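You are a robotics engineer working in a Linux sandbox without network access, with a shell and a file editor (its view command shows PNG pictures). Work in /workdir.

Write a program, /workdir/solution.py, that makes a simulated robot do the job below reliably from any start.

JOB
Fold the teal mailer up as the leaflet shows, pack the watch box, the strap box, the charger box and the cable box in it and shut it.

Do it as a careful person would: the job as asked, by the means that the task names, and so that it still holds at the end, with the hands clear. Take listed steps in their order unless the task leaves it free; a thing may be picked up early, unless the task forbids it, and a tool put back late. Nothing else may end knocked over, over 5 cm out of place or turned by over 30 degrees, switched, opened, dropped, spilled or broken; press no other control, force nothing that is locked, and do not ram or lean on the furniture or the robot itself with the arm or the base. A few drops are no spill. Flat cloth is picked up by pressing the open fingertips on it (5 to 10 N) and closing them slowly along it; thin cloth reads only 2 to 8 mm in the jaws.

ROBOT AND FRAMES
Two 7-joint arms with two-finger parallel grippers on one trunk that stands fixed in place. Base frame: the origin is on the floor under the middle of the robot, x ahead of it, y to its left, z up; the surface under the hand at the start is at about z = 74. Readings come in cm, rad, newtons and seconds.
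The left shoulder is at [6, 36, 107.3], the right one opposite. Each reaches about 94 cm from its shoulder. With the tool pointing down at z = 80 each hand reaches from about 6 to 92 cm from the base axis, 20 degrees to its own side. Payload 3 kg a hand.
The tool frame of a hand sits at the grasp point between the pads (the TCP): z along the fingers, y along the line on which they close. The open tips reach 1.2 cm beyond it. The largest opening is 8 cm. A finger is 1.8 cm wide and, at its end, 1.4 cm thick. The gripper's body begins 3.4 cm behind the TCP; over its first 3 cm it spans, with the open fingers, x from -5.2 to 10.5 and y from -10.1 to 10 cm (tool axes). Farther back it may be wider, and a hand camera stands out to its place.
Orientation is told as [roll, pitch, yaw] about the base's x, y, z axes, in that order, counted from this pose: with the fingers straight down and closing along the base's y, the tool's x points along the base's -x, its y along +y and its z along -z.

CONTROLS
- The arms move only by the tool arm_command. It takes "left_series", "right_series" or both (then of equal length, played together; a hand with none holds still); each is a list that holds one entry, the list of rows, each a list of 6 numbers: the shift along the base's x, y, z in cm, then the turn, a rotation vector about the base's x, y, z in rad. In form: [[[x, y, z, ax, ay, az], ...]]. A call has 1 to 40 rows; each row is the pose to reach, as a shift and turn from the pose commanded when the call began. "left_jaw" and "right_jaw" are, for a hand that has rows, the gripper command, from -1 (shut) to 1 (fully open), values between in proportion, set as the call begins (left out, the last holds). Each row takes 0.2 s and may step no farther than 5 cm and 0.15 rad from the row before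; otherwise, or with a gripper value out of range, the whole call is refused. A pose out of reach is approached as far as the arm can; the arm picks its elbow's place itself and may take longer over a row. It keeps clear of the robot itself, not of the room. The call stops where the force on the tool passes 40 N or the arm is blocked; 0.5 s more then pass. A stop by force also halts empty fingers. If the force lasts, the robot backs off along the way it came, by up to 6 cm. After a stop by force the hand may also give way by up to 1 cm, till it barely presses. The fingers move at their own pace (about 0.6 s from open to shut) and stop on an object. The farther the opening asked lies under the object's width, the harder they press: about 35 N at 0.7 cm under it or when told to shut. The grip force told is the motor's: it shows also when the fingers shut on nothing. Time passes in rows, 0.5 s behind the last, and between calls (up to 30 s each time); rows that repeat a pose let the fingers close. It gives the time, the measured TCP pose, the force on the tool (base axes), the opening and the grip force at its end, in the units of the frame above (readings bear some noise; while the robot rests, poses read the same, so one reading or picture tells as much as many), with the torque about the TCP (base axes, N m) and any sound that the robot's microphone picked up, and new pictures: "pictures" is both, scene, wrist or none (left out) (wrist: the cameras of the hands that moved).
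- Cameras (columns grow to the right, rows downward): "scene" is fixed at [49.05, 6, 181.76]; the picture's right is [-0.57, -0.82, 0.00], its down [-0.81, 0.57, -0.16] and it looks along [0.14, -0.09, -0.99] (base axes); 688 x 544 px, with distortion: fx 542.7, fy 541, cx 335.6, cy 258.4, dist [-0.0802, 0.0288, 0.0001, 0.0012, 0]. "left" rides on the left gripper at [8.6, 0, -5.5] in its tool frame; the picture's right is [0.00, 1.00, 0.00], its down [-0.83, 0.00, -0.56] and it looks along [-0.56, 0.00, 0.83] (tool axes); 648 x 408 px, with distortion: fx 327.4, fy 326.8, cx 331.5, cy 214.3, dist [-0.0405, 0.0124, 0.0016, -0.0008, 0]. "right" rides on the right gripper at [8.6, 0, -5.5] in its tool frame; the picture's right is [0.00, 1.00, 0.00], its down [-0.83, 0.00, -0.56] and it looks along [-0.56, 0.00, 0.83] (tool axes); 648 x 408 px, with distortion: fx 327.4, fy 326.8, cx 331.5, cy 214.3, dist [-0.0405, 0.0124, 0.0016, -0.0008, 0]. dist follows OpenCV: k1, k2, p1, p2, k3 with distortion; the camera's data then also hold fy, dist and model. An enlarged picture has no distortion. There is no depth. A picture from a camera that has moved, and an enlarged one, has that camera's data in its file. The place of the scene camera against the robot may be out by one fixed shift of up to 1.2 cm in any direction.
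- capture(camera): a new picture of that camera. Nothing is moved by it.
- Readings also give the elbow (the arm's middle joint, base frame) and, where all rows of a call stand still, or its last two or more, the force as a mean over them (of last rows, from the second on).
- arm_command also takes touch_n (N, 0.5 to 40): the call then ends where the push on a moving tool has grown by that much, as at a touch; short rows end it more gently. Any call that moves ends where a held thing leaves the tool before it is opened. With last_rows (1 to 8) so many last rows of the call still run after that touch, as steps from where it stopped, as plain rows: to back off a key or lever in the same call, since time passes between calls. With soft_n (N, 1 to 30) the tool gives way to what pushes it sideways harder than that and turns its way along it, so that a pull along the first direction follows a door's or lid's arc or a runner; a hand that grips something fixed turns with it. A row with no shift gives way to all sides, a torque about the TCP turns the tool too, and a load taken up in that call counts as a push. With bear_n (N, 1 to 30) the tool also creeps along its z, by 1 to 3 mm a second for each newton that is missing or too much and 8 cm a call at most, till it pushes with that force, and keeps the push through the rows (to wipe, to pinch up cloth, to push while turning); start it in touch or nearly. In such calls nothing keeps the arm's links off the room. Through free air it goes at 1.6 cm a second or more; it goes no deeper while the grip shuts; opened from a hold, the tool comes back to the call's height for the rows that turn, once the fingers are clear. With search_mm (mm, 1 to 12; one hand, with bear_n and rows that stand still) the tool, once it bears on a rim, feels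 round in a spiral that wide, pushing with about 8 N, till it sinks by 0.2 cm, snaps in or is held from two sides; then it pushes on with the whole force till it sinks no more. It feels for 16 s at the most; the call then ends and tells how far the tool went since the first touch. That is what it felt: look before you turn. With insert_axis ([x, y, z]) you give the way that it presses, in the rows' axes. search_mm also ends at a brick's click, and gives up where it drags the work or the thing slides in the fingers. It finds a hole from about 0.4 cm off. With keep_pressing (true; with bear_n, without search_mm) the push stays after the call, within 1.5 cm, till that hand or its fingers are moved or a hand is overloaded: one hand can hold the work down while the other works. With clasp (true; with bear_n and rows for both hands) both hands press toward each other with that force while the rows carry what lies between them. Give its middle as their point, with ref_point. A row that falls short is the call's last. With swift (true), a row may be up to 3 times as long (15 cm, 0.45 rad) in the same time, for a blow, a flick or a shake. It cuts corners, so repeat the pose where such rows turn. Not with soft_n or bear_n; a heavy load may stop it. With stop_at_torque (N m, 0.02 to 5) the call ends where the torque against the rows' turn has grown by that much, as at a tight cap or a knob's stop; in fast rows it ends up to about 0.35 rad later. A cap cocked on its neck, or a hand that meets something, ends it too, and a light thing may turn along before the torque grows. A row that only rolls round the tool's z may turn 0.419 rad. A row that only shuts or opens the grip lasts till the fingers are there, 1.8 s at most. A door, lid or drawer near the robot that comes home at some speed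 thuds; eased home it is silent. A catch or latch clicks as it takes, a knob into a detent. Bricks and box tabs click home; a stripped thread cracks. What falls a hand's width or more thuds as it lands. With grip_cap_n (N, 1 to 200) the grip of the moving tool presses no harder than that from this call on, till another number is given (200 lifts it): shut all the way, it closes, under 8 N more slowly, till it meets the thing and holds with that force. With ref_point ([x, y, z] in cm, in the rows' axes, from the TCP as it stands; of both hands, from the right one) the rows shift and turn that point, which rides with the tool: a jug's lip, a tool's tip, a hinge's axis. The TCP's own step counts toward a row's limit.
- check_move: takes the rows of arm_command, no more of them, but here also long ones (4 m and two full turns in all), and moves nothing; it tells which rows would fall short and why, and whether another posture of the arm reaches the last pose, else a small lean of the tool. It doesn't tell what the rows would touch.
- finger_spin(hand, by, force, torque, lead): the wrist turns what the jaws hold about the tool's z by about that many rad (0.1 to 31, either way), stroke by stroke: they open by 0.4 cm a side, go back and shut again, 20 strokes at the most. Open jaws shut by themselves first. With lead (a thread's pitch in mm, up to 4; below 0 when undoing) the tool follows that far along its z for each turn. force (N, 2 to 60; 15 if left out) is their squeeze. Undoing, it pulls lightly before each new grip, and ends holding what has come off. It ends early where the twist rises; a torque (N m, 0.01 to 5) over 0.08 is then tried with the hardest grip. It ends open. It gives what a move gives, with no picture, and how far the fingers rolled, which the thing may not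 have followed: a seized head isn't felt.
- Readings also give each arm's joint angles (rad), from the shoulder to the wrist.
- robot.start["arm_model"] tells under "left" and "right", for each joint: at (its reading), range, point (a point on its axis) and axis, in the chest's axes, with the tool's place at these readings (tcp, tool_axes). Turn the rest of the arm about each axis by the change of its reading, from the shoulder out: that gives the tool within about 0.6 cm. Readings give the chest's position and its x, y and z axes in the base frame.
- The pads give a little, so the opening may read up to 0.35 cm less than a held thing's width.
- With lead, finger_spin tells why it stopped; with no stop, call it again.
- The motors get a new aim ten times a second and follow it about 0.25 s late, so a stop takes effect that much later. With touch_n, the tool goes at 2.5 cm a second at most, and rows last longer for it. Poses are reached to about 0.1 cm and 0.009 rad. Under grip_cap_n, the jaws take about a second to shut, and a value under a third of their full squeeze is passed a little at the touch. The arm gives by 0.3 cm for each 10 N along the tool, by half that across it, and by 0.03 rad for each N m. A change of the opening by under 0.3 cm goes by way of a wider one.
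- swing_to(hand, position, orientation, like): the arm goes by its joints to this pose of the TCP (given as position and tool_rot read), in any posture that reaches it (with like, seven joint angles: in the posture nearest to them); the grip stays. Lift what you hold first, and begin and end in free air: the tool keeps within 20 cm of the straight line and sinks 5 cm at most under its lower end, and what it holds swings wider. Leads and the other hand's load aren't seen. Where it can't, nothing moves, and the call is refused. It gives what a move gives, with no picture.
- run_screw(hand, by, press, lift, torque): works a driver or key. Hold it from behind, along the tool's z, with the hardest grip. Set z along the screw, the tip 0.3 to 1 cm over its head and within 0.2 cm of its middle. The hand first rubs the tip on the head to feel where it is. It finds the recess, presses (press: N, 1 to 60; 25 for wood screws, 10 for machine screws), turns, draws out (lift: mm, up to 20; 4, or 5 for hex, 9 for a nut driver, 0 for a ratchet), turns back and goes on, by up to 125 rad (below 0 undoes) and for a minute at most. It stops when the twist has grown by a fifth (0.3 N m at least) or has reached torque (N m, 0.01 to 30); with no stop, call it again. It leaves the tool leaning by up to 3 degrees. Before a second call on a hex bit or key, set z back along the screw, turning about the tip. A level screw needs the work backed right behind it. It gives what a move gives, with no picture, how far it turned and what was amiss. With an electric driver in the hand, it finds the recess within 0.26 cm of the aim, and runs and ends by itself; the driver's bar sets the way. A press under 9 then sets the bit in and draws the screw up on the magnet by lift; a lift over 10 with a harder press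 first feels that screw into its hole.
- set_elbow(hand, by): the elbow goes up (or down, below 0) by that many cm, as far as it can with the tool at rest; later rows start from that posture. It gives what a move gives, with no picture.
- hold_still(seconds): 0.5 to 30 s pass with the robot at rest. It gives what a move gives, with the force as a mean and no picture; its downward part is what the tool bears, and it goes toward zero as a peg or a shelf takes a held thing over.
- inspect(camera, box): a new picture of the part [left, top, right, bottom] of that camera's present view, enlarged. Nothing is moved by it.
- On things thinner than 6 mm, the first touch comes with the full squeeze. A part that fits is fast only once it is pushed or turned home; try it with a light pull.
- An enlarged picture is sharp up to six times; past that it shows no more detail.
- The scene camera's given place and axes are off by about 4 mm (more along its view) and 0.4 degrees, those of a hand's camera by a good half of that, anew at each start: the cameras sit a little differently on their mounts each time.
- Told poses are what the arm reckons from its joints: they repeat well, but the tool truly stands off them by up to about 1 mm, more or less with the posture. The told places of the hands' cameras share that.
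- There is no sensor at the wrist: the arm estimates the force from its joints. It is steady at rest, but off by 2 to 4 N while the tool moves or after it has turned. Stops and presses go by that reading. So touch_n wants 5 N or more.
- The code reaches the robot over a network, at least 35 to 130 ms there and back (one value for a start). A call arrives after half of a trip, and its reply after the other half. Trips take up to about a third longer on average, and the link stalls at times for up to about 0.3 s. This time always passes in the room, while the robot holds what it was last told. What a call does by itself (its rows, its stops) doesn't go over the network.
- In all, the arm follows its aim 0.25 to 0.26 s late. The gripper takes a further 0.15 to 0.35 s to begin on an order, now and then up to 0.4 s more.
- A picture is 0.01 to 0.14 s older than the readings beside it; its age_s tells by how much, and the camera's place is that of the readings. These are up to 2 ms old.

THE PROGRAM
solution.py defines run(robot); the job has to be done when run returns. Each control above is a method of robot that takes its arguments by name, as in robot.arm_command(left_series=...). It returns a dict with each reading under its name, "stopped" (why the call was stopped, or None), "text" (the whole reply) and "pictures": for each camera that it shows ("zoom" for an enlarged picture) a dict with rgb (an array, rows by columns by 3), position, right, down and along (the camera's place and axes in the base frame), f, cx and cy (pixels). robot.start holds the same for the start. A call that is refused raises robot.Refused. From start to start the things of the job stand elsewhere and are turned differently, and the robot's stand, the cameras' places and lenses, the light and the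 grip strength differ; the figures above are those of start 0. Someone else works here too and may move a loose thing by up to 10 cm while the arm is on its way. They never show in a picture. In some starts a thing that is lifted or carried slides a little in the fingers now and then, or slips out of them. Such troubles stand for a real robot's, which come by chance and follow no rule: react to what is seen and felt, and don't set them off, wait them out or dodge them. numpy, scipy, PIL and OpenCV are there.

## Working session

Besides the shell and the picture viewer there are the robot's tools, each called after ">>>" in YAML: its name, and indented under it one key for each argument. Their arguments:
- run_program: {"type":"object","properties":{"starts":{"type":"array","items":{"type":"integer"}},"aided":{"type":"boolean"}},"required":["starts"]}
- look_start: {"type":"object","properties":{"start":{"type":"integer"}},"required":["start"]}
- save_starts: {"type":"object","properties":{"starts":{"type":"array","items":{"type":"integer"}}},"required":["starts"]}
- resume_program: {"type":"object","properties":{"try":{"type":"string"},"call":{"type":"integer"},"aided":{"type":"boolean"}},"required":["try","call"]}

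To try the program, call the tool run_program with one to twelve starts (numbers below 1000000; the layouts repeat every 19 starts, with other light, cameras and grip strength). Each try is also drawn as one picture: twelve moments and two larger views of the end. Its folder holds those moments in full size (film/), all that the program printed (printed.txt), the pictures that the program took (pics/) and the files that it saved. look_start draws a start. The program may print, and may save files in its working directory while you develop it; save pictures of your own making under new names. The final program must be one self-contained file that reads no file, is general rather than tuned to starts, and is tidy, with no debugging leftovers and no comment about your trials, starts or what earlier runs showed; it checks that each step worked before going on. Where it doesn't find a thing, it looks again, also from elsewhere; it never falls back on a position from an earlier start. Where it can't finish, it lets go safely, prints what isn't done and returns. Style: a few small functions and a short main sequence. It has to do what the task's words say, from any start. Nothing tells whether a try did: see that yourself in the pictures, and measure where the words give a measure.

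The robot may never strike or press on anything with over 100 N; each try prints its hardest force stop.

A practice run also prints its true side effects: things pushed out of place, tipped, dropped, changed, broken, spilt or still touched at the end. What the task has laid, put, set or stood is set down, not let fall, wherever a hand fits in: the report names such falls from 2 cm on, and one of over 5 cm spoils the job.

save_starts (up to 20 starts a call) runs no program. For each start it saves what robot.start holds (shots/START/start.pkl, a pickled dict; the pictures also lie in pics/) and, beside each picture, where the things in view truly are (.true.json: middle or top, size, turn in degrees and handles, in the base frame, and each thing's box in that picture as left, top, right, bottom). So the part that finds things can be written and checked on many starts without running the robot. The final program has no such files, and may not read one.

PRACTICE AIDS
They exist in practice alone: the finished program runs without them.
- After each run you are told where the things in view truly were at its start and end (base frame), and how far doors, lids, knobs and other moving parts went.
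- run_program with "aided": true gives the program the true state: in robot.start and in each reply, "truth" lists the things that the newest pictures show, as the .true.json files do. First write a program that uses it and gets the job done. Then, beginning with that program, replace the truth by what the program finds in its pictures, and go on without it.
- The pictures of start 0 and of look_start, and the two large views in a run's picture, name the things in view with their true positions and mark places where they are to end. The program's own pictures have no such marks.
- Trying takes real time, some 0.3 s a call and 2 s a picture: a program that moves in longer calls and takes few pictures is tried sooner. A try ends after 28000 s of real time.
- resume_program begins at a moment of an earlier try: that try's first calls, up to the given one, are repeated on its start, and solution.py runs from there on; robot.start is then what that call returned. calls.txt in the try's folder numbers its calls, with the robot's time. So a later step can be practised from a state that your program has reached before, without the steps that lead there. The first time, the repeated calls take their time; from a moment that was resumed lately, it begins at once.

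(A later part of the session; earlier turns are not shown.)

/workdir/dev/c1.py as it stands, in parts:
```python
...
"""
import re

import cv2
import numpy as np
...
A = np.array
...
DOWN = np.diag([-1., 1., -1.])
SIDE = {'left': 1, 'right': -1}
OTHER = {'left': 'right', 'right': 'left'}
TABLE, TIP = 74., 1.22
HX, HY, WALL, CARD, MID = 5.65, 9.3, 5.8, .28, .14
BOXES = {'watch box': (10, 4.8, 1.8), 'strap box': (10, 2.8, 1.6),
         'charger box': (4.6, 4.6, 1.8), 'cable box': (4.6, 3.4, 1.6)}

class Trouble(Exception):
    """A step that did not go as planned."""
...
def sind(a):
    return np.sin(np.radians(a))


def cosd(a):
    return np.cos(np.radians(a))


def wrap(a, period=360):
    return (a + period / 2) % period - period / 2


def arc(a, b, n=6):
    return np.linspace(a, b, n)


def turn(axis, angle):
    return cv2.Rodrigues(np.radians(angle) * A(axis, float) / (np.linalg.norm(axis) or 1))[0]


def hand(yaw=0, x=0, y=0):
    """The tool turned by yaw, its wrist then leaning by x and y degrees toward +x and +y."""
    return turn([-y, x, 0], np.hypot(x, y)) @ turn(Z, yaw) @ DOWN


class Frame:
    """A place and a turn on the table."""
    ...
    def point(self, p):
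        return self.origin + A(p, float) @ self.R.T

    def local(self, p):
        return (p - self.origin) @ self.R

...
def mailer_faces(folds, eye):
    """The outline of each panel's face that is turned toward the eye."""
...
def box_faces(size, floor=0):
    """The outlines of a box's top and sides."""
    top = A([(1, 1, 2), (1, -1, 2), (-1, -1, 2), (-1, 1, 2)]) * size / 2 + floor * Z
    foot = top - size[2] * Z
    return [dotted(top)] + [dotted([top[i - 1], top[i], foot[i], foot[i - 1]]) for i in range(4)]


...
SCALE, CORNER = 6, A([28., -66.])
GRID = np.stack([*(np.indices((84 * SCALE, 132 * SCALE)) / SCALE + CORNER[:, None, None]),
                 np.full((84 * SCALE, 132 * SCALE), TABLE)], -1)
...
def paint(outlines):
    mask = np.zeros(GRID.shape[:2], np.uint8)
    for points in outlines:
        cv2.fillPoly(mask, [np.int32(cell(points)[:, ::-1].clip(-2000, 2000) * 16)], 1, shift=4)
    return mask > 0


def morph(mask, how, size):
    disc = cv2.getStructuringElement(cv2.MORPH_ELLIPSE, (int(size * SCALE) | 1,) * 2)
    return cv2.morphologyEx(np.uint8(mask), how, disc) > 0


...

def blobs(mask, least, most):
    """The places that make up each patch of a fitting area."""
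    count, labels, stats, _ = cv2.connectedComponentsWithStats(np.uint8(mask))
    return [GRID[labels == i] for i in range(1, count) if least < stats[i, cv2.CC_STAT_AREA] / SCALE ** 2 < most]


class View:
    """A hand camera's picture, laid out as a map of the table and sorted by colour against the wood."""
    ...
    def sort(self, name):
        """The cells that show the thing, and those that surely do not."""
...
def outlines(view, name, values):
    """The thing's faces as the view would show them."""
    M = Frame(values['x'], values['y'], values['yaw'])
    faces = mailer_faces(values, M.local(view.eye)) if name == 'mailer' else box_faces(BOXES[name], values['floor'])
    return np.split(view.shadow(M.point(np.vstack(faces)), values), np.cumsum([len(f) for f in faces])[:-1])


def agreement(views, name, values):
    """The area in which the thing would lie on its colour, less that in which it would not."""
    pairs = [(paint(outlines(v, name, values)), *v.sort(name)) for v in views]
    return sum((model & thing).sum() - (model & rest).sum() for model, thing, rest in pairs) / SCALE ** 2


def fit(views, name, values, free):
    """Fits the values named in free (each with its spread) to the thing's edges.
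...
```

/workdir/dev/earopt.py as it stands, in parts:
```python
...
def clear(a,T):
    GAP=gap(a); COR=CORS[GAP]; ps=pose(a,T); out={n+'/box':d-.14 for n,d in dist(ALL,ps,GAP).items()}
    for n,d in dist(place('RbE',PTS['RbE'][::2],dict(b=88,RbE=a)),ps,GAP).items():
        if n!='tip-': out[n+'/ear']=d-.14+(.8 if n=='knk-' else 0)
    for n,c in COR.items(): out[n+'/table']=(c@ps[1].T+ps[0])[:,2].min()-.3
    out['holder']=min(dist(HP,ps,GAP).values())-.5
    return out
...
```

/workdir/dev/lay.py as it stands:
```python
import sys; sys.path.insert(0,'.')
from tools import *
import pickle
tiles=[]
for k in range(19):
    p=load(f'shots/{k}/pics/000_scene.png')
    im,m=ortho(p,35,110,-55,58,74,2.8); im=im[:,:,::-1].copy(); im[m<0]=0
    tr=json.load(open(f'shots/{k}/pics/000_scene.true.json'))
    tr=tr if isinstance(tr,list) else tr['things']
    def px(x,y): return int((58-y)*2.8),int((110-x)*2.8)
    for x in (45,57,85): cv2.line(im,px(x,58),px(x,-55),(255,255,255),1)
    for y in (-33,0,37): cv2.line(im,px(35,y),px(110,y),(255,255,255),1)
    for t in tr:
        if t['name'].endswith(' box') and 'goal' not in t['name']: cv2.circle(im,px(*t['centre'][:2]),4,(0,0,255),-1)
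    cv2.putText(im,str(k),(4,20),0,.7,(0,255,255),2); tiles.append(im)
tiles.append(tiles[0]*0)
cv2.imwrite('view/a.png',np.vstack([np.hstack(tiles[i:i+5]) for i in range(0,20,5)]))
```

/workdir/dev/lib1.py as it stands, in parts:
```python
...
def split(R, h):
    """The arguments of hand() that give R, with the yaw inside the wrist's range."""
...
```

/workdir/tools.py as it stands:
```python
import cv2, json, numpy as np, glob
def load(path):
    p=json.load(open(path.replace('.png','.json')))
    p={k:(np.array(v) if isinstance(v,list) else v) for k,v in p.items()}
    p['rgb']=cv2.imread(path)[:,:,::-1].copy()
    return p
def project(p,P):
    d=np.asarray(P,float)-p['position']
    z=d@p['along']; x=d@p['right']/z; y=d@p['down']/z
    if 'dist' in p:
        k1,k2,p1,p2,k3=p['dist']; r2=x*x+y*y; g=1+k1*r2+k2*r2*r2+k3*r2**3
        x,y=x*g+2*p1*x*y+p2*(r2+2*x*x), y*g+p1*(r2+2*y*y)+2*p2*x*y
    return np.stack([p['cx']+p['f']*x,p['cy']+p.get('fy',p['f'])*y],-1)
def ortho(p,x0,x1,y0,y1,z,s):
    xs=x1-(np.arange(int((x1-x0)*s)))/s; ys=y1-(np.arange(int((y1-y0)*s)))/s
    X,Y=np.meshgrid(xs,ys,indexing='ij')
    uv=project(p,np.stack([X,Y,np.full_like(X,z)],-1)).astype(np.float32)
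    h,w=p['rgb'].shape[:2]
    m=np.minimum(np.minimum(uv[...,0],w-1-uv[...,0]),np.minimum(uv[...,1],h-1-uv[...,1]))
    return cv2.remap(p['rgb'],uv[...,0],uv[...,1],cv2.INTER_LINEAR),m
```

```bash
cd /workdir; cat dev/geo.py; python3 - <<'E'
import json
for i in range(19):
    T={}
    for c in ('scene','left','right'):
        import glob
        for f in glob.glob(f'shots/{i}/pics/*{c}*.true.json')+glob.glob(f'shots/{i}/*{c}*.true.json'):
            for t in json.load(open(f))['things']:
                if 'now' not in t: T[t['name']]=t
    print(i, '; '.join(f"{k.split()[0]} {v.get('centre',v.get('top'))[:2]} {v.get('yaw')}" for k,v in T.items()))
E
```

```text
import sys; sys.path.insert(0,'/workdir/dev')
from lib1 import *
# panels: name: (parent, hinge point, outward direction, polygon) in flat mailer coordinates
P={'base':(None,None,None,[(-5.65,-9.3),(5.65,-9.3),(5.65,9.3),(-5.65,9.3)]),
 'f':('base',(-5.65,0),(-1,0),[(-5.65,-9),(-11.45,-9),(-11.45,9),(-5.65,9)]),
 'b':('base',(5.65,0),(1,0),[(5.65,-9),(11.45,-9),(11.45,9),(5.65,9)]),
 'lid':('b',(11.45,0),(1,0),[(11.45,-8.2),(22.35,-8.2),(22.35,8.2),(11.45,8.2)]),
 'tuck':('lid',(22.35,0),(1,0),[(22.35,-7.73),(26,-7.73),(27.58,-6),(27.58,6),(26,7.73),(22.35,7.73)])}
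for n,s in (('L',1),('R',-1)):
    for w,e in (('f',-1),('b',1)):
        P[n+w+'E']=(w,(0,9*s),(0,s),[(e*x,s*y) for x,y in [(5.95,9),(11.25,9),(11.05,11.8),(9.65,14.22),(5.95,14.22)]])
    P[n+'out']=('base',(0,9.3*s),(0,s),[(-5.78,9.3*s),(5.78,9.3*s),(5.78,15.1*s),(-5.78,15.1*s)])
    P[n+'top']=(n+'out',(0,15.1*s),(0,s),[(-5.35,15.1*s),(5.35,15.1*s),(5.35,15.8*s),(-5.35,15.8*s)])
    P[n+'in']=(n+'top',(0,15.8*s),(0,s),[(-5.35,15.8*s),(5.35,15.8*s),(5.08,21.38*s),(-5.08,21.38*s)])
    P[n+'W']=('lid',(0,8.2*s),(0,s),[(11.7,8.2*s),(16.3,13.08*s),(20.05,13.08*s),(21.7,8.2*s)])
def fill(poly):
    poly=A(poly,np.float32); lo,hi=poly.min(0),poly.max(0)
    g=[(x,y) for x in np.arange(lo[0],hi[0],.5) for y in np.arange(lo[1],hi[1],.5) if cv2.pointPolygonTest(poly,(float(x),float(y)),False)>=0]
    for a,b in zip(poly,np.roll(poly,1,0)): g+=list(np.linspace(a,b,int(np.linalg.norm(b-a)/.2)+2))
    return np.c_[A(g),np.full(len(g),.14)]
PTS={k:fill(v[3]) for k,v in P.items()}
def place(k,pts,ang):
    while P[k][0]:
        par,h,d,_=P[k]; h=A([*h,.14]); pts=(pts-h)@turn(np.cross([*d,0],Z),ang.get(k,0)).T+h; k=par
    return pts
def parts(gap):
    b={'slab':((-2,-10.1,-10.7),(2,10.1,-3.4)),'small':((-5.2,-2,-8),(-3,2,-4.5)),'cam':((7.8,-1.3,-8),(10.9,1.3,-4.8)),
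       'brk':((2,-.6,-9.5),(8,.6,-6.5)),'flange':((-4.4,-4.4,-16),(4.4,4.4,-10.7)),'wrist':((-6,-6,-26),(6,6,-16))}
    for n,s in (('+',1),('-',-1)):
        f=lambda a,c:(min(s*(a+gap/2),s*(c+gap/2)),max(s*(a+gap/2),s*(c+gap/2)))
        y=f(0,1.4); b['tip'+n]=((-.9,y[0],-.5),(.9,y[1],1.22)); y=f(1.1,2.3); b['knk'+n]=((-1,y[0],-3.4),(1,y[1],-1.2))
    return b
def dist(pts,pose,gap):
    q=(pts-pose[0])@pose[1]; out={}
    for n,(lo,hi) in parts(gap).items():
        d=np.maximum(A(lo)-q,q-A(hi)); out[n]=(np.linalg.norm(np.maximum(d,0),axis=1)+np.minimum(d.max(1),0)).min()
    return out
def handpts(pose,gap):
    o={}
    for n,(lo,hi) in parts(gap).items():
        g=np.stack(np.meshgrid(*[np.linspace(a,b,max(2,int((b-a)/.7))) for a,b in zip(lo,hi)]),-1).reshape(-1,3); o[n]=g@pose[1].T+pose[0]
    return o
def report(pose,gap,ang,limit=.8,other=None):
    s=[]
    for k in P:
        for n,d in dist(place(k,PTS[k],ang),pose,gap).items():
            if d-.14<limit: s.append(f'{n}/{k}={d-.14:.1f}')
    hp=handpts(pose,gap)
    s+=[f'{n}/table={p[:,2].min():.1f}' for n,p in hp.items() if p[:,2].min()<limit]
    if other:
        d=min((v,m+'/'+n) for m,p in hp.items() for n,v in dist(p,*other).items()); s.append(f'hands {d[1]}={d[0]:.1f}')
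    return ' '.join(s)
M0=Frame(0,0,0); M0.origin=np.zeros(3)
0 teal [60.5, 3.0] -90.0; watch [68.0, 39.3] 104.0; teal [60.9, 3.0] -90.0; strap [69.9, 27.1] 104.0; charger [76.2, -34.9] -120.0; cable [55.4, -30.4] 123.0
1 teal [75.4, -15.6] 114.0; watch [53.4, 26.1] 36.0; teal [75.1, -15.8] 114.0; strap [79.3, 29.6] -173.0; charger [64.2, -39.6] -154.0; cable [50.4, -33.1] -70.0; yellow [77.7, -53.2] None
2 teal [67.7, 0.0] 30.0; watch [70.4, 37.8] 101.0; teal [67.5, 0.3] 30.0; strap [50.2, 34.4] -108.0; charger [80.3, -34.1] 20.0; cable [67.7, -18.0] -72.0
3 teal [74.1, -6.5] 100.0; watch [60.7, 25.6] 70.0; teal [73.7, -6.6] 100.0; strap [70.0, 31.3] -112.0; charger [75.8, -33.7] 24.0; cable [84.1, -39.1] 142.0
4 teal [72.3, 1.0] 67.0; watch [61.9, 28.8] 24.0; teal [72.0, 1.1] 67.0; strap [74.7, 29.5] 74.0; charger [51.6, -25.5] -61.0; cable [67.2, -30.9] 176.0
5 teal [66.8, 10.4] 179.0; watch [63.0, 30.3] 7.0; teal [66.8, 10.0] 179.0; strap [75.4, 29.3] -129.0; charger [74.2, -23.8] -136.0; cable [64.0, -34.7] -154.0
6 teal [60.0, -4.8] -81.0; watch [57.2, 33.4] 44.0; teal [60.4, -4.8] -81.0; strap [66.6, 28.2] 101.0; charger [79.8, -29.8] 109.0; cable [71.8, -34.7] -91.0
7 teal [60.5, -2.0] -90.0; watch [71.3, 37.6] -13.0; teal [60.9, -2.0] -90.0; strap [61.7, 29.5] -75.0; charger [54.2, -35.4] 171.0; cable [61.4, -28.6] 145.0
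8 teal [60.5, 3.0] -90.0; watch [56.1, 33.7] 141.0; teal [60.9, 3.0] -90.0; strap [71.6, 31.5] 23.0; charger [58.0, -28.3] 108.0; cable [74.6, -17.4] -106.0
9 teal [74.4, 6.3] 91.0; watch [56.8, 37.7] -68.0; teal [74.0, 6.3] 91.0; strap [75.1, 35.1] -146.0; charger [83.9, -20.7] -105.0; cable [74.6, -24.4] -108.0
10 teal [60.7, 5.1] -95.0; watch [78.6, 26.4] 131.0; teal [61.1, 5.1] -95.0; strap [53.7, 38.2] -109.0; charger [50.7, -26.6] 164.0; cable [63.8, -27.5] -93.0
11 teal [60.6, -3.8] -85.0; watch [49.1, 21.9] -119.0; teal [61.0, -3.7] -85.0; strap [77.3, 16.3] -17.0; charger [60.9, -34.8] 137.0; cable [49.3, -33.8] -21.0
12 teal [55.6, -3.3] -68.0; watch [58.0, 34.9] -92.0; teal [56.0, -3.2] -68.0; strap [71.5, 31.3] 140.0; charger [79.0, -22.2] 34.0; cable [62.6, -34.8] -3.0
13 teal [60.5, -2.0] -90.0; watch [64.2, 32.9] 147.0; teal [60.9, -2.0] -90.0; strap [76.7, 32.1] 120.0; charger [56.8, -39.5] 136.0; cable [77.9, -34.1] -60.0
14 teal [60.5, 3.0] -90.0; watch [67.1, 38.5] -37.0; teal [60.9, 3.0] -90.0; strap [76.8, 26.2] -136.0; charger [56.6, -24.1] -111.0; cable [78.9, -24.3] 160.0
15 teal [60.6, 10.7] -86.0; watch [53.8, 40.2] -164.0; teal [61.0, 10.7] -86.0; strap [72.4, 37.3] -116.0; charger [67.3, -16.9] 96.0; cable [79.6, -12.3] 35.0; yellow [77.7, -38.2] None
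16 teal [60.6, -7.8] -107.0; watch [60.3, 27.5] -46.0; teal [61.0, -7.9] -107.0; strap [51.9, 32.4] 93.0; charger [52.5, -34.4] -54.0; cable [64.5, -34.2] 19.0
17 teal [72.0, 16.3] 94.0; watch [61.5, 36.1] -91.0; teal [71.6, 16.2] 94.0; strap [50.3, 44.1] -104.0; charger [61.1, -7.8] -109.0; cable [80.1, -11.4] 123.0
18 teal [60.6, 2.0] -95.0; watch [56.3, 32.6] -164.0; teal [61.0, 2.0] -95.0; strap [71.3, 32.8] 56.0; charger [60.3, -32.6] 13.0; cable [75.2, -21.1] -90.0
```

```bash
cd /workdir; python3 dev/lay.py; cat runs/051*/printed.txt | head -30; python3 - <<'E'
import pickle
d=pickle.load(open('shots/13/start.pkl','rb'))
print(d.keys())
print(d['text'][:1500])
print({k:(v if k!='rgb' else v.shape) for k,v in d['pictures']['left'].items()})
E
```

```text
dict_keys(['stopped', 'text', 'time', 'left_position', 'left_tool_rot', 'left_force', 'left_wrist_torque', 'left_width', 'left_gripper_force', 'left_joint angles', 'left_elbow', 'right_position', 'right_tool_rot', 'right_force', 'right_wrist_torque', 'right_width', 'right_gripper_force', 'right_joint angles', 'right_elbow', 'chest position', 'chest axes', 'pictures', 'arm_model'])
time: 0.0
left_position: [52.25, 15.86, 104.98]
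left_tool_rot: [0.0, 0.0, 0.002]
left_force: [0.0, 0.0, 0.0]
left_wrist_torque: [0.0, 0.0, 0.0]
left_width: 8.0
left_gripper_force: 0.0
left_joint angles: [0.293, -0.105, 0.117, 2.25, 0.014, 0.997, 0.401]
left_elbow: [10.28, 33.7, 139.6]
right_position: [51.28, -28.45, 105.11]
right_tool_rot: [0.0, 0.0, 0.0]
right_force: [0.0, 0.0, 0.0]
right_wrist_torque: [0.0, 0.0, 0.0]
right_width: 8.0
right_gripper_force: 0.1
right_joint angles: [0.082, -0.243, 0.079, 2.393, 0.023, 0.991, 0.147]
right_elbow: [6.4, -35.28, 139.99]
chest position: [-0.0, -0.01, 107.29]
chest axes: [[1.0, 0.0004, 0.0], [-0.0004, 1.0, 0.0], [0.0, 0.0, 1.0]]
{'position': array([ 43.56,  15.93, 110.41]), 'right': array([-1.0e-04,  1.0e+00,  1.1e-03]), 'down': array([ 8.267e-01, -6.000e-04,  5.626e-01]), 'along': array([ 0.5626,  0.0009, -0.8267]), 'f': 327.4, 'cx': 331.5, 'cy': 214.3, 'fy': 326.8, 'dist': array([-0.0405,  0.0124,  0.0016, -0.0008,  0.    ]), 'model': 'radial', 'age_s': 0.103, 'rgb': (408, 648, 3)}
```

View /workdir/view/a.png

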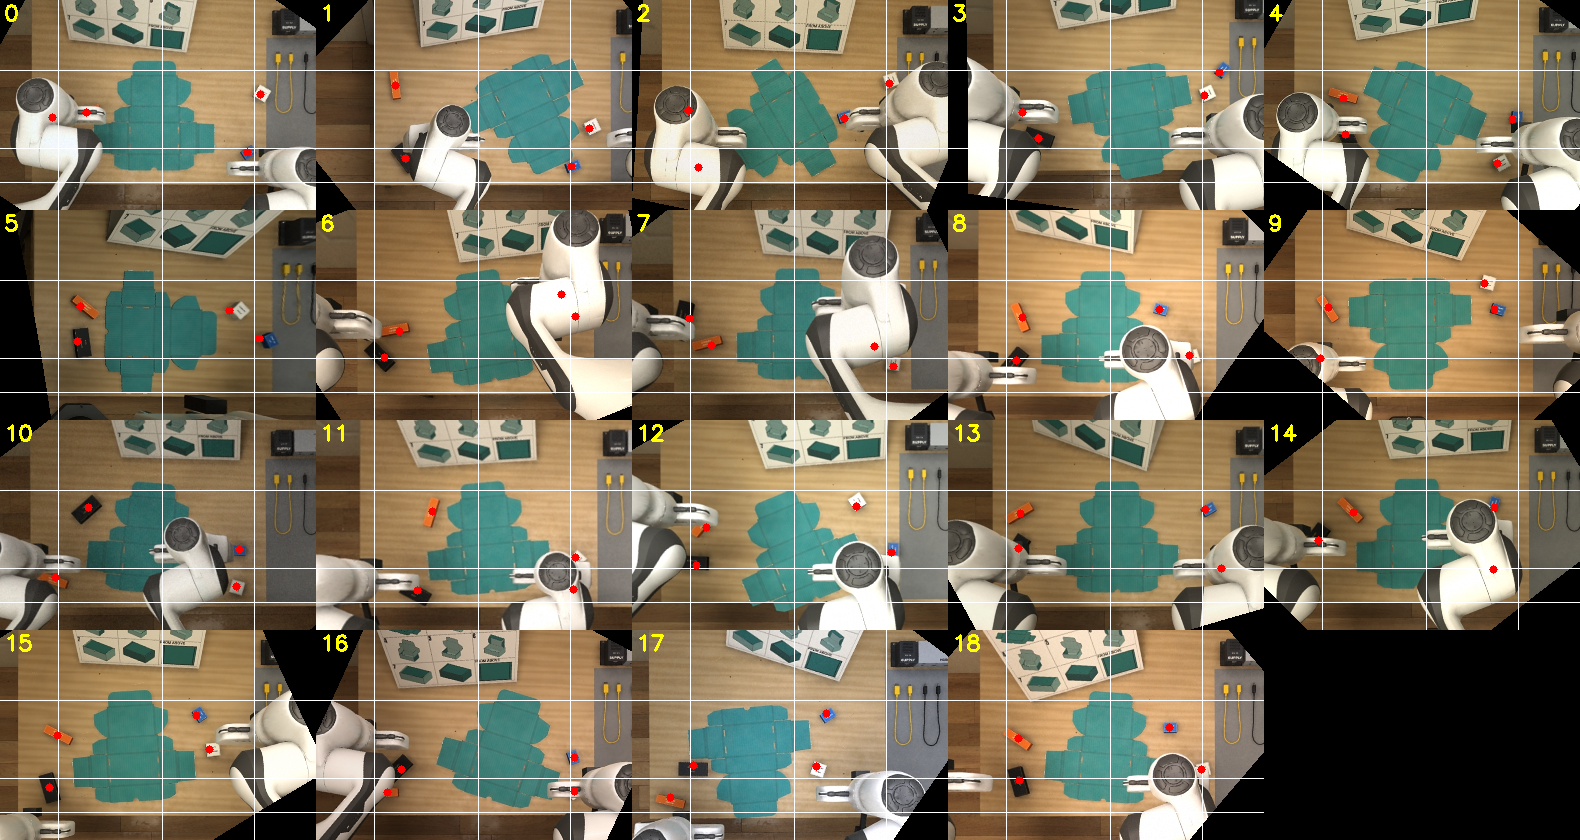

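```bash
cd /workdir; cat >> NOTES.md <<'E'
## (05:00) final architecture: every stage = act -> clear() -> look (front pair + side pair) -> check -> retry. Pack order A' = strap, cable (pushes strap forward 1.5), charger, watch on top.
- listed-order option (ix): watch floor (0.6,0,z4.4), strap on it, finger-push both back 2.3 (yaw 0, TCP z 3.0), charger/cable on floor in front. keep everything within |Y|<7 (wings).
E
python3 - <<'E'
import re
s=open('dev/c1.py').read()
s=s.replace("'cable box': (4.6, 3.4, 1.6)}","'cable box': (3.4, 4.6, 1.6)}")
s=s.replace("import re\n\nimport cv2","import cv2")
s=s.replace('''def blobs(mask, least, most):
    """The places that make up each patch of a fitting area."""
    count, labels, stats, _ = cv2.connectedComponentsWithStats(np.uint8(mask))
    return [GRID[labels == i] for i in range(1, count) if least < stats[i, cv2.CC_STAT_AREA] / SCALE ** 2 < most]
''','''def patches(mask, least, most):
    """The connected parts of the mask that have a fitting area."""
    count, labels, stats, _ = cv2.connectedComponentsWithStats(np.uint8(mask))
    return [labels == i for i in range(1, count) if least < stats[i, cv2.CC_STAT_AREA] / SCALE ** 2 < most]
''')
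s=s.replace('''    faces = mailer_faces(values, M.local(view.eye)) if name == 'mailer' else box_faces(BOXES[name], values['floor'])
''','''    faces = mailer_faces(values, M.local(view.eye)) if name == 'mailer' else box_faces(BOXES[name], values['floor'])
    if name == 'charger box':  # only its top is white; in the shade its sides look like the wood
        faces = faces[:1]
''')
s+='''

def search(views, name, values):
    """The thing's likeliest place and turn among the patches of its colour, or None."""
    area = 1000 if name == 'mailer' else BOXES[name][0] * BOXES[name][1]
    guesses = []
    for v in views:
        thing, rest = v.sort(name)
        for patch in patches(thing, .15 * area if name == 'mailer' else .4 * area, 2.2 * area):
            if rest[morph(patch, cv2.MORPH_DILATE, 4) & ~patch & v.seen].mean() > .4:
                x, y, _ = GRID[patch].mean(0)
                for yaw in range(0, 360 if name == 'mailer' else 180, 10):
                    guess = {**values, 'x': x, 'y': y, 'yaw': yaw}
                    dx, dy, _ = GRID[paint(outlines(v, name, guess))].mean(0) - [x, y, 0]
                    guesses.append({**guess, 'x': x - dx, 'y': y - dy})
    return max(guesses, key=lambda guess: agreement(views, name, guess), default=None)


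def table_end(view, axis, low, high, band):
    """Where, between low and high along the axis, the brightness of the table's wood ends."""
    across = GRID[..., 1 - axis]
    wood = view.seen & (view.red > -.12) & (view.red < .3) & (view.blue < .15) & (across > band[0]) & (across < band[1])
    tone = np.ma.median(np.ma.array(view.light - 3 * view.red, mask=~wood), 1 - axis)
    places = CORNER[axis] + np.arange(len(tone)) / SCALE
    jump = (tone[6:] - tone[:-6]).filled(0) * (1, -1)[axis]
    return places[3:-3][np.argmax(jump * (places[3:-3] > low) * (places[3:-3] < high))]
'''
open('dev/c1.py','w').write(s)
E
cat > dev/c2.py <<'E'


# ---------------------------------------------------------------- motion

def up(pose, d):
    return pose[0] + d * Z, pose[1]


def away(pose, d):
    return pose[0] - d * pose[1][:, 2], pose[1]


def split(R, h):
    """The arguments of hand() that give R, with the yaw inside the wrist's range."""
    wrist = -R[:, 2]
    x, y = np.degrees(np.arccos(np.clip(wrist[2], -1, 1))) * wrist[:2] / max(np.hypot(*wrist[:2]), 1e-9)
    flat = DOWN @ hand(0, x, y).T @ R @ DOWN
    return A([wrap(np.degrees(np.arctan2(flat[1, 0], flat[0, 0])) + 70 * SIDE[h]) - 70 * SIDE[h], x, y])


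def between(a, b):
    """The shift and the turn from pose a to pose b."""
    return np.r_[b[0] - a[0], Rot.from_matrix(b[1] @ a[1].T).as_rotvec()]


def eased(paths, step):
    """Poses along each hand's path, in time with each other, that begin and end gently."""
    legs = {h: A([between(a, b) for a, b in zip(path, path[1:])]) for h, path in paths.items()}
    sizes = [np.maximum(np.linalg.norm(d[:, :3], axis=1), np.linalg.norm(d[:, 3:], axis=1) * max(step, 1) / .13) for d in legs.values()]
    ends = np.r_[0, np.cumsum(np.max(sizes, 0) + 1e-6)]
    pace = np.zeros(0)
    while pace.sum() < ends[-1]:
        count = np.arange(1, len(pace) + 2)
        pace = np.minimum(step, np.minimum(count, .5 * count[::-1] ** 1.5))
    marks = np.interp(np.cumsum(pace) / pace.sum() * ends[-1], ends, np.arange(len(ends)))
    marks = [(i, u - i) for u in marks for i in [min(int(u), len(ends) - 2)]]
    return {h: [(path[i][0] + f * legs[h][i, :3], Rot.from_rotvec(f * legs[h][i, 3:]).as_matrix() @ path[i][1]) for i, f in marks]
            for h, path in paths.items()}


class Rig:
    """The two arms and grippers."""

    def __init__(self, robot):
        self.robot, self.last = robot, robot.start
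        self.aim = {h: self.pose(h) for h in SIDE}

    def pose(self, h):
        return A(self.last[h + '_position'], float), Rot.from_euler('xyz', self.last[h + '_tool_rot']).as_matrix() @ DOWN

    def height(self, h):
        return self.last[h + '_position'][2] - TABLE

    def width(self, h):
        return self.last[h + '_width']

    def go(self, paths, step=4., hold=0, jaws=None, **options):
        """Moves the hands along their paths, by step cm a row at most, and stays for hold rows more."""
        paths = {h: [self.aim[h]] + (path if isinstance(path, list) else [path]) for h, path in paths.items()}
        options.update({h + '_jaw': float(np.clip(width / 4 - 1, -1, 1)) for h, width in (jaws or {}).items()})
        rows = {h: poses + poses[-1:] * hold for h, poses in eased(paths, step).items()}
        for i in range(0, max(map(len, rows.values())), 40):
            series = {h + '_series': [[between(self.aim[h], pose).tolist() for pose in rows[h][i:i + 40]]] for h in rows}
            try:
                self.last = self.robot.arm_command(**series, **options)
            except self.robot.Refused as refusal:
                raise Trouble(f'a move was refused ({refusal})')
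            stopped, short = self.last['stopped'], 'short by' in self.last['text']
            for h in rows:
                self.aim[h] = self.pose(h) if stopped or short or 'bear_n' in options else rows[h][i:i + 40][-1]
            if stopped and 'left the tool' in stopped:
                return
            if stopped:
                raise Trouble(f'a move was stopped ({stopped})')
        if short and max(np.linalg.norm(self.aim[h][0] - rows[h][-1][0]) for h in rows) > .6:
            raise Trouble('a place was out of reach')

    def move(self, h, path, step=4., hold=0, jaw=None, **options):
        self.go({h: path}, step, hold, None if jaw is None else {h: jaw}, **options)

    def route(self, h, goal, top):
        """A path to the goal that keeps at least top cm over the table on its way."""
        a, b = (np.r_[p[:2], max(p[2], TABLE + top), split(R, h)] for p, R in (self.aim[h], goal))
        return [(v[:3], hand(*v[3:])) for v in arc(a, b, 7)] + [goal]

    def travel(self, goals, top=25, jaw=None):
        self.go({h: self.route(h, goal, top) for h, goal in goals.items()}, jaws=None if jaw is None else dict.fromkeys(goals, jaw))

    def wait(self, seconds):
        self.last = self.robot.hold_still(seconds=seconds)

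    def let_go(self, *hands):
        """Opens the fingers that pinch something and draws the hands out of the work."""
        for h in (h for h in hands if self.height(h) < 24):
            if self.width(h) > .1 and abs(self.last[h + '_gripper_force']) > 5:
                self.move(h, up(self.aim[h], .25), hold=2, jaw=self.width(h) + 2.7)
            self.move(h, [up(self.aim[h], 1.5), away(up(self.aim[h], 1.5), 4.5)], step=2)
            self.aim[h] = self.pose(h)

    def view(self, h):
        place, R = self.pose(h)
        return View(h, self.robot.capture(camera=h)['pictures'][h], place + R @ [.9, 0, TIP])


# ---------------------------------------------------------------- what is where

def frame(values):
    return Frame(values['x'], values['y'], values['yaw'])


class Scene:
    """What the hand cameras have shown of the table, the mailer and the boxes."""

    def __init__(self, rig):
        self.rig, self.mount, self.mailer, self.views = rig, {}, {}, []

    def look(self, poses):
        self.rig.travel(poses, jaw=8)
        return [self.rig.view(h) for h in poses]

    def survey(self, x=43, y=24):
        """Looks at the whole table from its front."""
        self.views = self.look({h: (A([x, y * s, TABLE + 46]), hand()) for h, s in SIDE.items()})

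    def side_views(self):
        M = Frame(np.clip(self.mailer['x'], 50, 60), np.clip(self.mailer['y'], -6, 6), 0)
        return self.look({h: M.pose([8, 18 * s, 35], hand(-90 * s)) for h, s in SIDE.items()})

    def find_table(self):
        """The table's front edge and left end."""
        self.edge = np.mean([table_end(v, 0, 39, 56, (-30, 34)) for v in self.views])
        self.left_end = table_end(self.views[0], 1, 30, 62, (self.edge + 2, self.edge + 30))

    def bare_table(self):
        wood = [v.seen & (abs(v.red) < .14) & (abs(v.blue) < .2) & (v.light > -.7) for v in self.views]
        inside = (GRID[..., 0] > self.edge + 1) & (GRID[..., 0] < self.edge + 40) & (GRID[..., 1] < self.left_end - 1)
        return morph(wood[0] | wood[1], cv2.MORPH_CLOSE, 1) & inside

    def match(self, views, folds):
        """The mailer's values that fit the views best, with the folds named as they are expected or else as they show."""
        free, fits = {'x': 3, 'y': 3, 'yaw': 8, **dict.fromkeys(folds, 10)}, []
        expected = {**self.mailer, **self.mount, **folds}
        for start in (lambda: self.mailer and expected, lambda: search(views, 'mailer', expected),
                      lambda: search(views, 'mailer', {**self.mailer, **self.mount})):
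            values = start()
            if values:
                values = fit(views, 'mailer', values, free)[0]
                for name in folds:
                    trials = [{**values, name: a} for a in [values[name], *range(-10 if folds[name] >= 0 else -100, 121, 10)]]
                    values = max(trials, key=lambda t: agreement(views, 'mailer', t) - .06 * abs(t[name] - values[name]))
                fits.append(fit(views, 'mailer', values, free))
                if fits[-1][1] < .12:
                    break
        return min(fits, key=lambda f: f[1], default=(None, 1))

    def find_mailer(self, folds=None):
        """Measures the mailer's place and, with views from its sides too, the folds named."""
        for x, y in ((43, 24), (40, 20), (47, 28)):
            views = self.side_views() if folds else []
            self.survey(x, y)
            values, misfit = self.match(self.views + views, folds or {})
            if misfit < .35:
                self.mailer = values
                return frame(values)
        raise Trouble('the mailer was not found')

    def calibrate(self):
        """Learns how the cameras sit on their mounts from the flat blank, seen from the front and from the sides."""
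        errors = {(h, i): .25 for h in SIDE for i in range(6)}
        values, misfit = fit(self.views + self.side_views(), 'mailer', self.mailer, {'x': 3, 'y': 3, 'yaw': 8, **errors})
        if misfit < .15:
            self.mailer, self.mount = values, {k: values[k] for k in errors}

    def box_in(self, views, name, floor=0):
        """The box's frame as the views show it, or None."""
        guess = search(views, name, {**self.mount, 'floor': floor})
        if guess:
            values = fit(views, name, guess, {'x': 2, 'y': 2, 'yaw': 15})[0]
            if agreement(views, name, values) > .5 * BOXES[name][0] * BOXES[name][1]:
                return frame(values)

    def find_box(self, name):
        for x, y in ((40, 32), (50, 20), (48, 36), (43, 24)):
            box = self.box_in(self.views, name)
            if box:
                return box
            self.survey(x, y)
        raise Trouble(f'the {name} was not found')
E
cat > dev/c3.py <<'E'


# ---------------------------------------------------------------- the small boxes

def box_grip(name, x, y, yaw, h):
    """The hand's pose for the box that lies there, leaning toward the shoulder if it is far."""
    yaw = wrap(yaw, 90) if name == 'charger box' else wrap(yaw + 45 * SIDE[h], 180) - 45 * SIDE[h]
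    return A([x, y, TABLE + BOXES[name][2] - 1 + TIP]), hand(yaw)


def holds(rig, h, name):
    return abs(rig.width(h) - BOXES[name][1] + .15) < .5


def pick(rig, scene, name):
    """Lifts the box from the table, after a close look at it, and tells with which hand."""
    box = scene.find_box(name)
    h = 'left' if box.origin[1] > 0 else 'right'
    for _ in range(4):
        rig.travel({h: up(box_grip(name, *box.values, h), 11)}, top=12, jaw=BOXES[name][1] + 2.2)
        before, box = box, scene.box_in([rig.view(h)], name)
        if not box:
            break
        if np.linalg.norm(box.origin - before.origin) < 2:
            grip = box_grip(name, *box.values, h)
            rig.travel({h: up(grip, 2.5)}, top=0)
            rig.move(h, grip, step=1.2)
            rig.move(h, grip, hold=5, jaw=0)
            if holds(rig, h, name):
                rig.move(h, up(grip, 3), step=1.5)
            if holds(rig, h, name):
                return h
            break
    raise Trouble(f'the {name} was not gripped')


def set_down(rig, h, name, pose):
    """Lowers the box to the pose and leaves it there."""
    rig.move(h, pose, step=1.2)
    if not holds(rig, h, name):
        raise Trouble(f'the {name} slipped')
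    rig.move(h, pose, hold=4, jaw=BOXES[name][1] + .5)
    rig.move(h, up(pose, 7), step=2)


def footprint(name, M):
    faces = mailer_faces({}, Z) if name == 'mailer' else box_faces(BOXES[name])[:1]
    return [M.point(face) for face in faces]


def park(rig, scene, name, lane):
    """Moves the box to the nearest bare spot beside the lane."""
    box, (length, width, _) = scene.find_box(name), BOXES[name]
    room = np.ones((int((length + 2) * SCALE), int((width + 4) * SCALE)))
    bare = scene.bare_table() | morph(paint(footprint(name, box)), cv2.MORPH_DILATE, 4)
    spots = GRID[(cv2.erode(np.uint8(bare & ~lane), room) > 0) & (GRID[..., 1] * box.origin[1] > 0)]
    if not len(spots):
        raise Trouble(f'there is no room to put the {name} aside')
    x, y, _ = spots[np.argmin(np.linalg.norm(spots - box.origin, axis=1))]
    h = pick(rig, scene, name)
    spot = box_grip(name, x, y, 0, h)
    rig.go({h: rig.route(h, up(spot, 3), 0)}, step=2.5)
    set_down(rig, h, name, up(spot, .1))


# For each box: the places of the hand in the mailer, the last being where it lets go; its turn and lean; the height of the box's bed.
# On its way the cable box pushes the strap box forward, which makes room for the charger box.
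PLACES = {'strap box': ([(-.7, 0, 3.75)], 90, 7, CARD),
          'cable box': ([(3.1, 0, 3.15), (.9, 0, 3.15), (1.6, 0, 3.15), (2.1, -2.9, 3.15)], 0, 4, CARD),
          'charger box': ([(2.4, 2.9, 3.15)], 0, 4, CARD),
          'watch box': ([(.6, 0, 4.6)], 90, 11, CARD + 1.8)}


def pack(rig, scene, name):
    M, (stops, yaw, lean, _) = frame(scene.mailer), PLACES[name]
    h = pick(rig, scene, name)
    s, (x, y, _) = SIDE[h], stops[0]
    R = hand(-yaw * s, -lean)
    over = [M.pose(p, R) for p in ((-2.5, 17 * s, 10), (-2.5, y, 10), (x, y, 9.5))]
    rig.go({h: rig.route(h, M.pose([-2.5, 22 * s, 6.5], R), 0) + over}, step=2.5)
    if not holds(rig, h, name):
        raise Trouble(f'the {name} slipped')
    rig.move(h, [M.pose(p, R) for p in stops], step=1.2)
    set_down(rig, h, name, rig.aim[h])


def is_packed(scene, name):
    box = scene.box_in(scene.views, name, PLACES[name][3])
    return box and (abs(frame(scene.mailer).local(box.origin)[:2]) < [4.5, 6]).all()


# ---------------------------------------------------------------- sliding the flat blank

HUB = A([5., 0, 0])
DRAG_SPOTS = [((0, 18.5), (0, -18.5)), ((24.8, 0), (-8.3, 0)), ((18, 10.6), (-8.3, -11.3)), ((18, -10.6), (-8.3, 11.3))]


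def blend(M, goal, shift, spin):
    """The frame whose hub and turn have come these shares of the way from M to the goal."""
    yaw = M.yaw + spin * wrap(goal.yaw - M.yaw)
    return Frame(*(M.point(HUB) + shift * (goal.point(HUB) - M.point(HUB)) - turn(Z, yaw) @ HUB)[:2], yaw)


def edge_place(scene):
    """Where the blank's front wall hangs over the table's edge, so that a finger gets under it."""
    return Frame(np.clip(51, scene.edge + 5, scene.edge + 7.5), -6, -10)


def work_place(scene):
    return Frame(max(58, scene.edge + 8), 0, 0)


def stations(scene):
    """The places that the blank is still to be slid through; a large turn is made in the middle of the table."""
    goal = edge_place(scene)
    middle = Frame(scene.edge + 13, scene.left_end - 42, goal.yaw)
    return [middle, goal] if abs(wrap(goal.yaw - scene.mailer['yaw'])) > 45 else [goal]


def lane(scene):
    """The part of the table that the blank and the fingers will need."""
    places = [frame(scene.mailer), *stations(scene), work_place(scene)]
    sweep = [blend(a, b, u, v) for a, b in zip(places, places[1:]) for u in arc(0, 1, 5) for v in arc(0, 1, 15) if v < u + .3]
    hands = places[-1].point([(-12, 18, 0), (24, 18, 0), (24, -18, 0), (-12, -18, 0)])
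    return morph(paint([face for M in sweep for face in footprint('mailer', M)] + [hands]), cv2.MORPH_DILATE, 6.5)


def plan_stroke(M, goal, edge):
    """The tracks of the two spots to press for the longest stroke toward the goal."""
    def tracks(pair, share):
        return {h: A([blend(M, goal, u, u * share).point([*spot, CARD]) for u in arc(0, 1, 9)]) for h, spot in zip(SIDE, pair)}

    def worth(pair, share):
        left, right = tracks(pair, share).values()
        room = min(left[:, 0].min() - edge - 2, right[:, 0].min() - edge - 2, (left - right)[:, 1].min() - 22,
                   77 - np.hypot(*(left[:, :2] - [6, 36]).T).max(), 77 - np.hypot(*(right[:, :2] - [6, -36]).T).max())
        return 10 * min(room, 0) + 10 * share + .1 * room

    strokes = [(pair[::way], share) for pair in DRAG_SPOTS for way in (1, -1) for share in arc(.1, 1, 10)]
    return tracks(*max(strokes, key=lambda stroke: worth(*stroke)))


def lowest_corner(R, gap=0):
    """The corner or edge of the fingertips (tool frame) that meets the table first."""
    corners = A([[x, y, TIP] for x in (-.9, .9) for y in (-1.4 - gap / 2, 1.4 + gap / 2)])
    return corners[corners @ R[2] < (corners @ R[2]).min() + .02].mean(0)


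def drag(rig, M, goal, edge):
    """Presses a fingertip of each hand lightly on the blank and slides it toward the goal."""
    turns = {h: hand(-83 * s, -8, 14 * s) for h, s in SIDE.items()}
    paths = {h: [(p - turns[h] @ lowest_corner(turns[h]) - .3 * Z, turns[h]) for p in track]
             for h, track in plan_stroke(M, goal, edge).items()}
    rig.travel({h: up(path[0], 1.8) for h, path in paths.items()}, top=8, jaw=0)
    rig.go({h: path[0] for h, path in paths.items()}, step=1)
    rig.go({h: path[1:] for h, path in paths.items()}, step=.8)
    rig.go({h: up(path[-1], 3) for h, path in paths.items()})


def bring_to_edge(rig, scene):
    """Clears the way and slides the blank until its front wall hangs over the table's edge."""
    for _ in range(20):
        M, goal, way = frame(scene.mailer), stations(scene)[0], lane(scene)
        blocking = [name for name in BOXES if (paint(footprint(name, scene.find_box(name))) & way).sum() > SCALE ** 2]
        offset = goal.local(M.origin)
        if not blocking and -1.2 < offset[0] < .7 and abs(offset[1]) < 2 and abs(wrap(M.yaw - goal.yaw)) < 4:
            return
        if blocking:
            attempt(rig, park, rig, scene, blocking[0], way)
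        else:
            attempt(rig, drag, rig, M, goal, scene.edge)
        scene.find_mailer()
    raise Trouble('the blank did not come to the edge of the table')


# ---------------------------------------------------------------- front and back wall

def bear_down(rig, h, pose, force):
    """Sets the fingertips down at the pose and keeps them pressing."""
    rig.move(h, up(pose, .25), step=.7)
    rig.move(h, rig.aim[h], hold=6, bear_n=force, insert_axis=[0, 0, -1], keep_pressing=True)


def hold_down(rig, h, M, spot, R, force, gap=0):
    pose = M.pose([*spot, CARD], R, lowest_corner(R, gap))
    rig.travel({h: up(pose, 3)}, top=12, jaw=gap)
    bear_down(rig, h, pose, force)


def edge_pose(M, hinge, reach, a, depth, feed):
    """The left finger's side against the front edge of a part that stands at a, its tip depth below that edge."""
    edge = [hinge - reach * cosd(a) - MID * sind(a) + feed, 3, reach * sind(a) + MID * (1 - cosd(a))]
    return M.pose(edge, hand(0, -20), (-.9, 0, TIP - depth))


def crease_back(rig, scene):
    """Lifts the base against the back wall, so that the lid's far edge comes to stand off the table."""
    M = frame(scene.mailer)

    def lift(a, feed=.4):
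        return edge_pose(M, HX, 2 * HX + WALL, a, 2.6, feed)

    hold_down(rig, 'right', M, (7, -1), hand(0, 20, -10), 13)
    rig.travel({'left': up(lift(0, -1), 4)}, top=8, jaw=0)
    rig.move('left', [lift(0, -1), lift(0)], step=1.5)
    rig.move('left', [lift(a) for a in arc(0, 42, 8)], step=2)
    rig.move('left', [lift(a, feed) for a, feed in ((34, .3), (26, 0), (20, -1.5), (20, -4))], step=2)
    rig.move('right', up(rig.aim['right'], 1.8), step=.3)


def fold_front(rig, scene):
    M = frame(scene.mailer)

    def push(a, feed=.5):
        if a <= 70:
            return edge_pose(M, -HX, WALL, a, np.interp(a, [30, 70], [2.6, 1.1]), feed)
        spot = [-HX - 4.7 * cosd(a) + (feed - MID) * sind(a), 3, MID + 4.7 * sind(a) + (.4 * feed - MID) * cosd(a)]
        return M.pose(spot, hand(0, -np.interp(a, [70, 120], [20, 30])), (-.9, 0, TIP))

    hold_down(rig, 'right', M, (-1.3, -2), hand(0, 45, -8), 16)
    rig.travel({'left': up(push(0, -1), 4)}, top=8, jaw=0)
    rig.move('left', [push(0, -1), push(0)], step=1.5)
    rig.move('left', [push(a) for a in arc(0, 70, 8)], step=1)
    rig.move('left', [push(a) for a in arc(80, 140, 7)], step=1)
    rig.wait(6)
    rig.move('left', [push(a, 0) for a in arc(130, 80)] + [push(70, -2), up(push(70, -2), 5)], step=1.5)


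def fold_back(rig, scene):
    """Raises the lid by its far edge and then, ever nearer to the crease, bends the back wall over."""
    M, start = frame(scene.mailer), min(scene.mailer['tilt'] + scene.mailer['back'], 85)

    def push(a, feed=.1):
        r = np.interp(a, [90, 100, 120, 135, 145], [21.9, 19.5, 12.5, 7.5, 5])
        spot = [HX - feed, 1, MID - np.interp(a, [90, 100], [2.3, 0])] + turn(Y, -a) @ [r, 0, -MID]
        R = hand(0, np.interp(a, [30, 60, 90, 120, 145, 160], [-3, 0, 0, 33, 25, 10]), np.interp(a, [30, 60], [-5, 0]))
        return M.pose(spot, R, (.9, 0, TIP))

    hold_down(rig, 'left', M, (0, 18), hand(-90, 0, 16), 15, gap=6.5)
    rig.travel({'right': up(push(start, -1.2), 4)}, top=10, jaw=0)
    rig.move('right', [push(start, -1.2), push(start, -.2)], step=1.5)
    rig.move('right', [push(a, .3) for a in arc(min(start + 7, 90), 90, 8)], step=2.5)
    rig.move('right', [push(a) for a in arc(100, 135, 8)], step=2.5)
    rig.move('right', [push(a) for a in arc(140, 152, 3)], step=1)
    rig.wait(6)
    rig.move('right', [push(a) for a in arc(145, 90, 12)] + [push(75, -2), up(push(75, -2), 5)], step=3)


# ---------------------------------------------------------------- ears and side walls

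def front_grip(M, s, y=6.2):
    return M.pose([-HX, y * s, 4.5], hand(-90 * s, 0, (1.3 + 10 * y / 3) * s))


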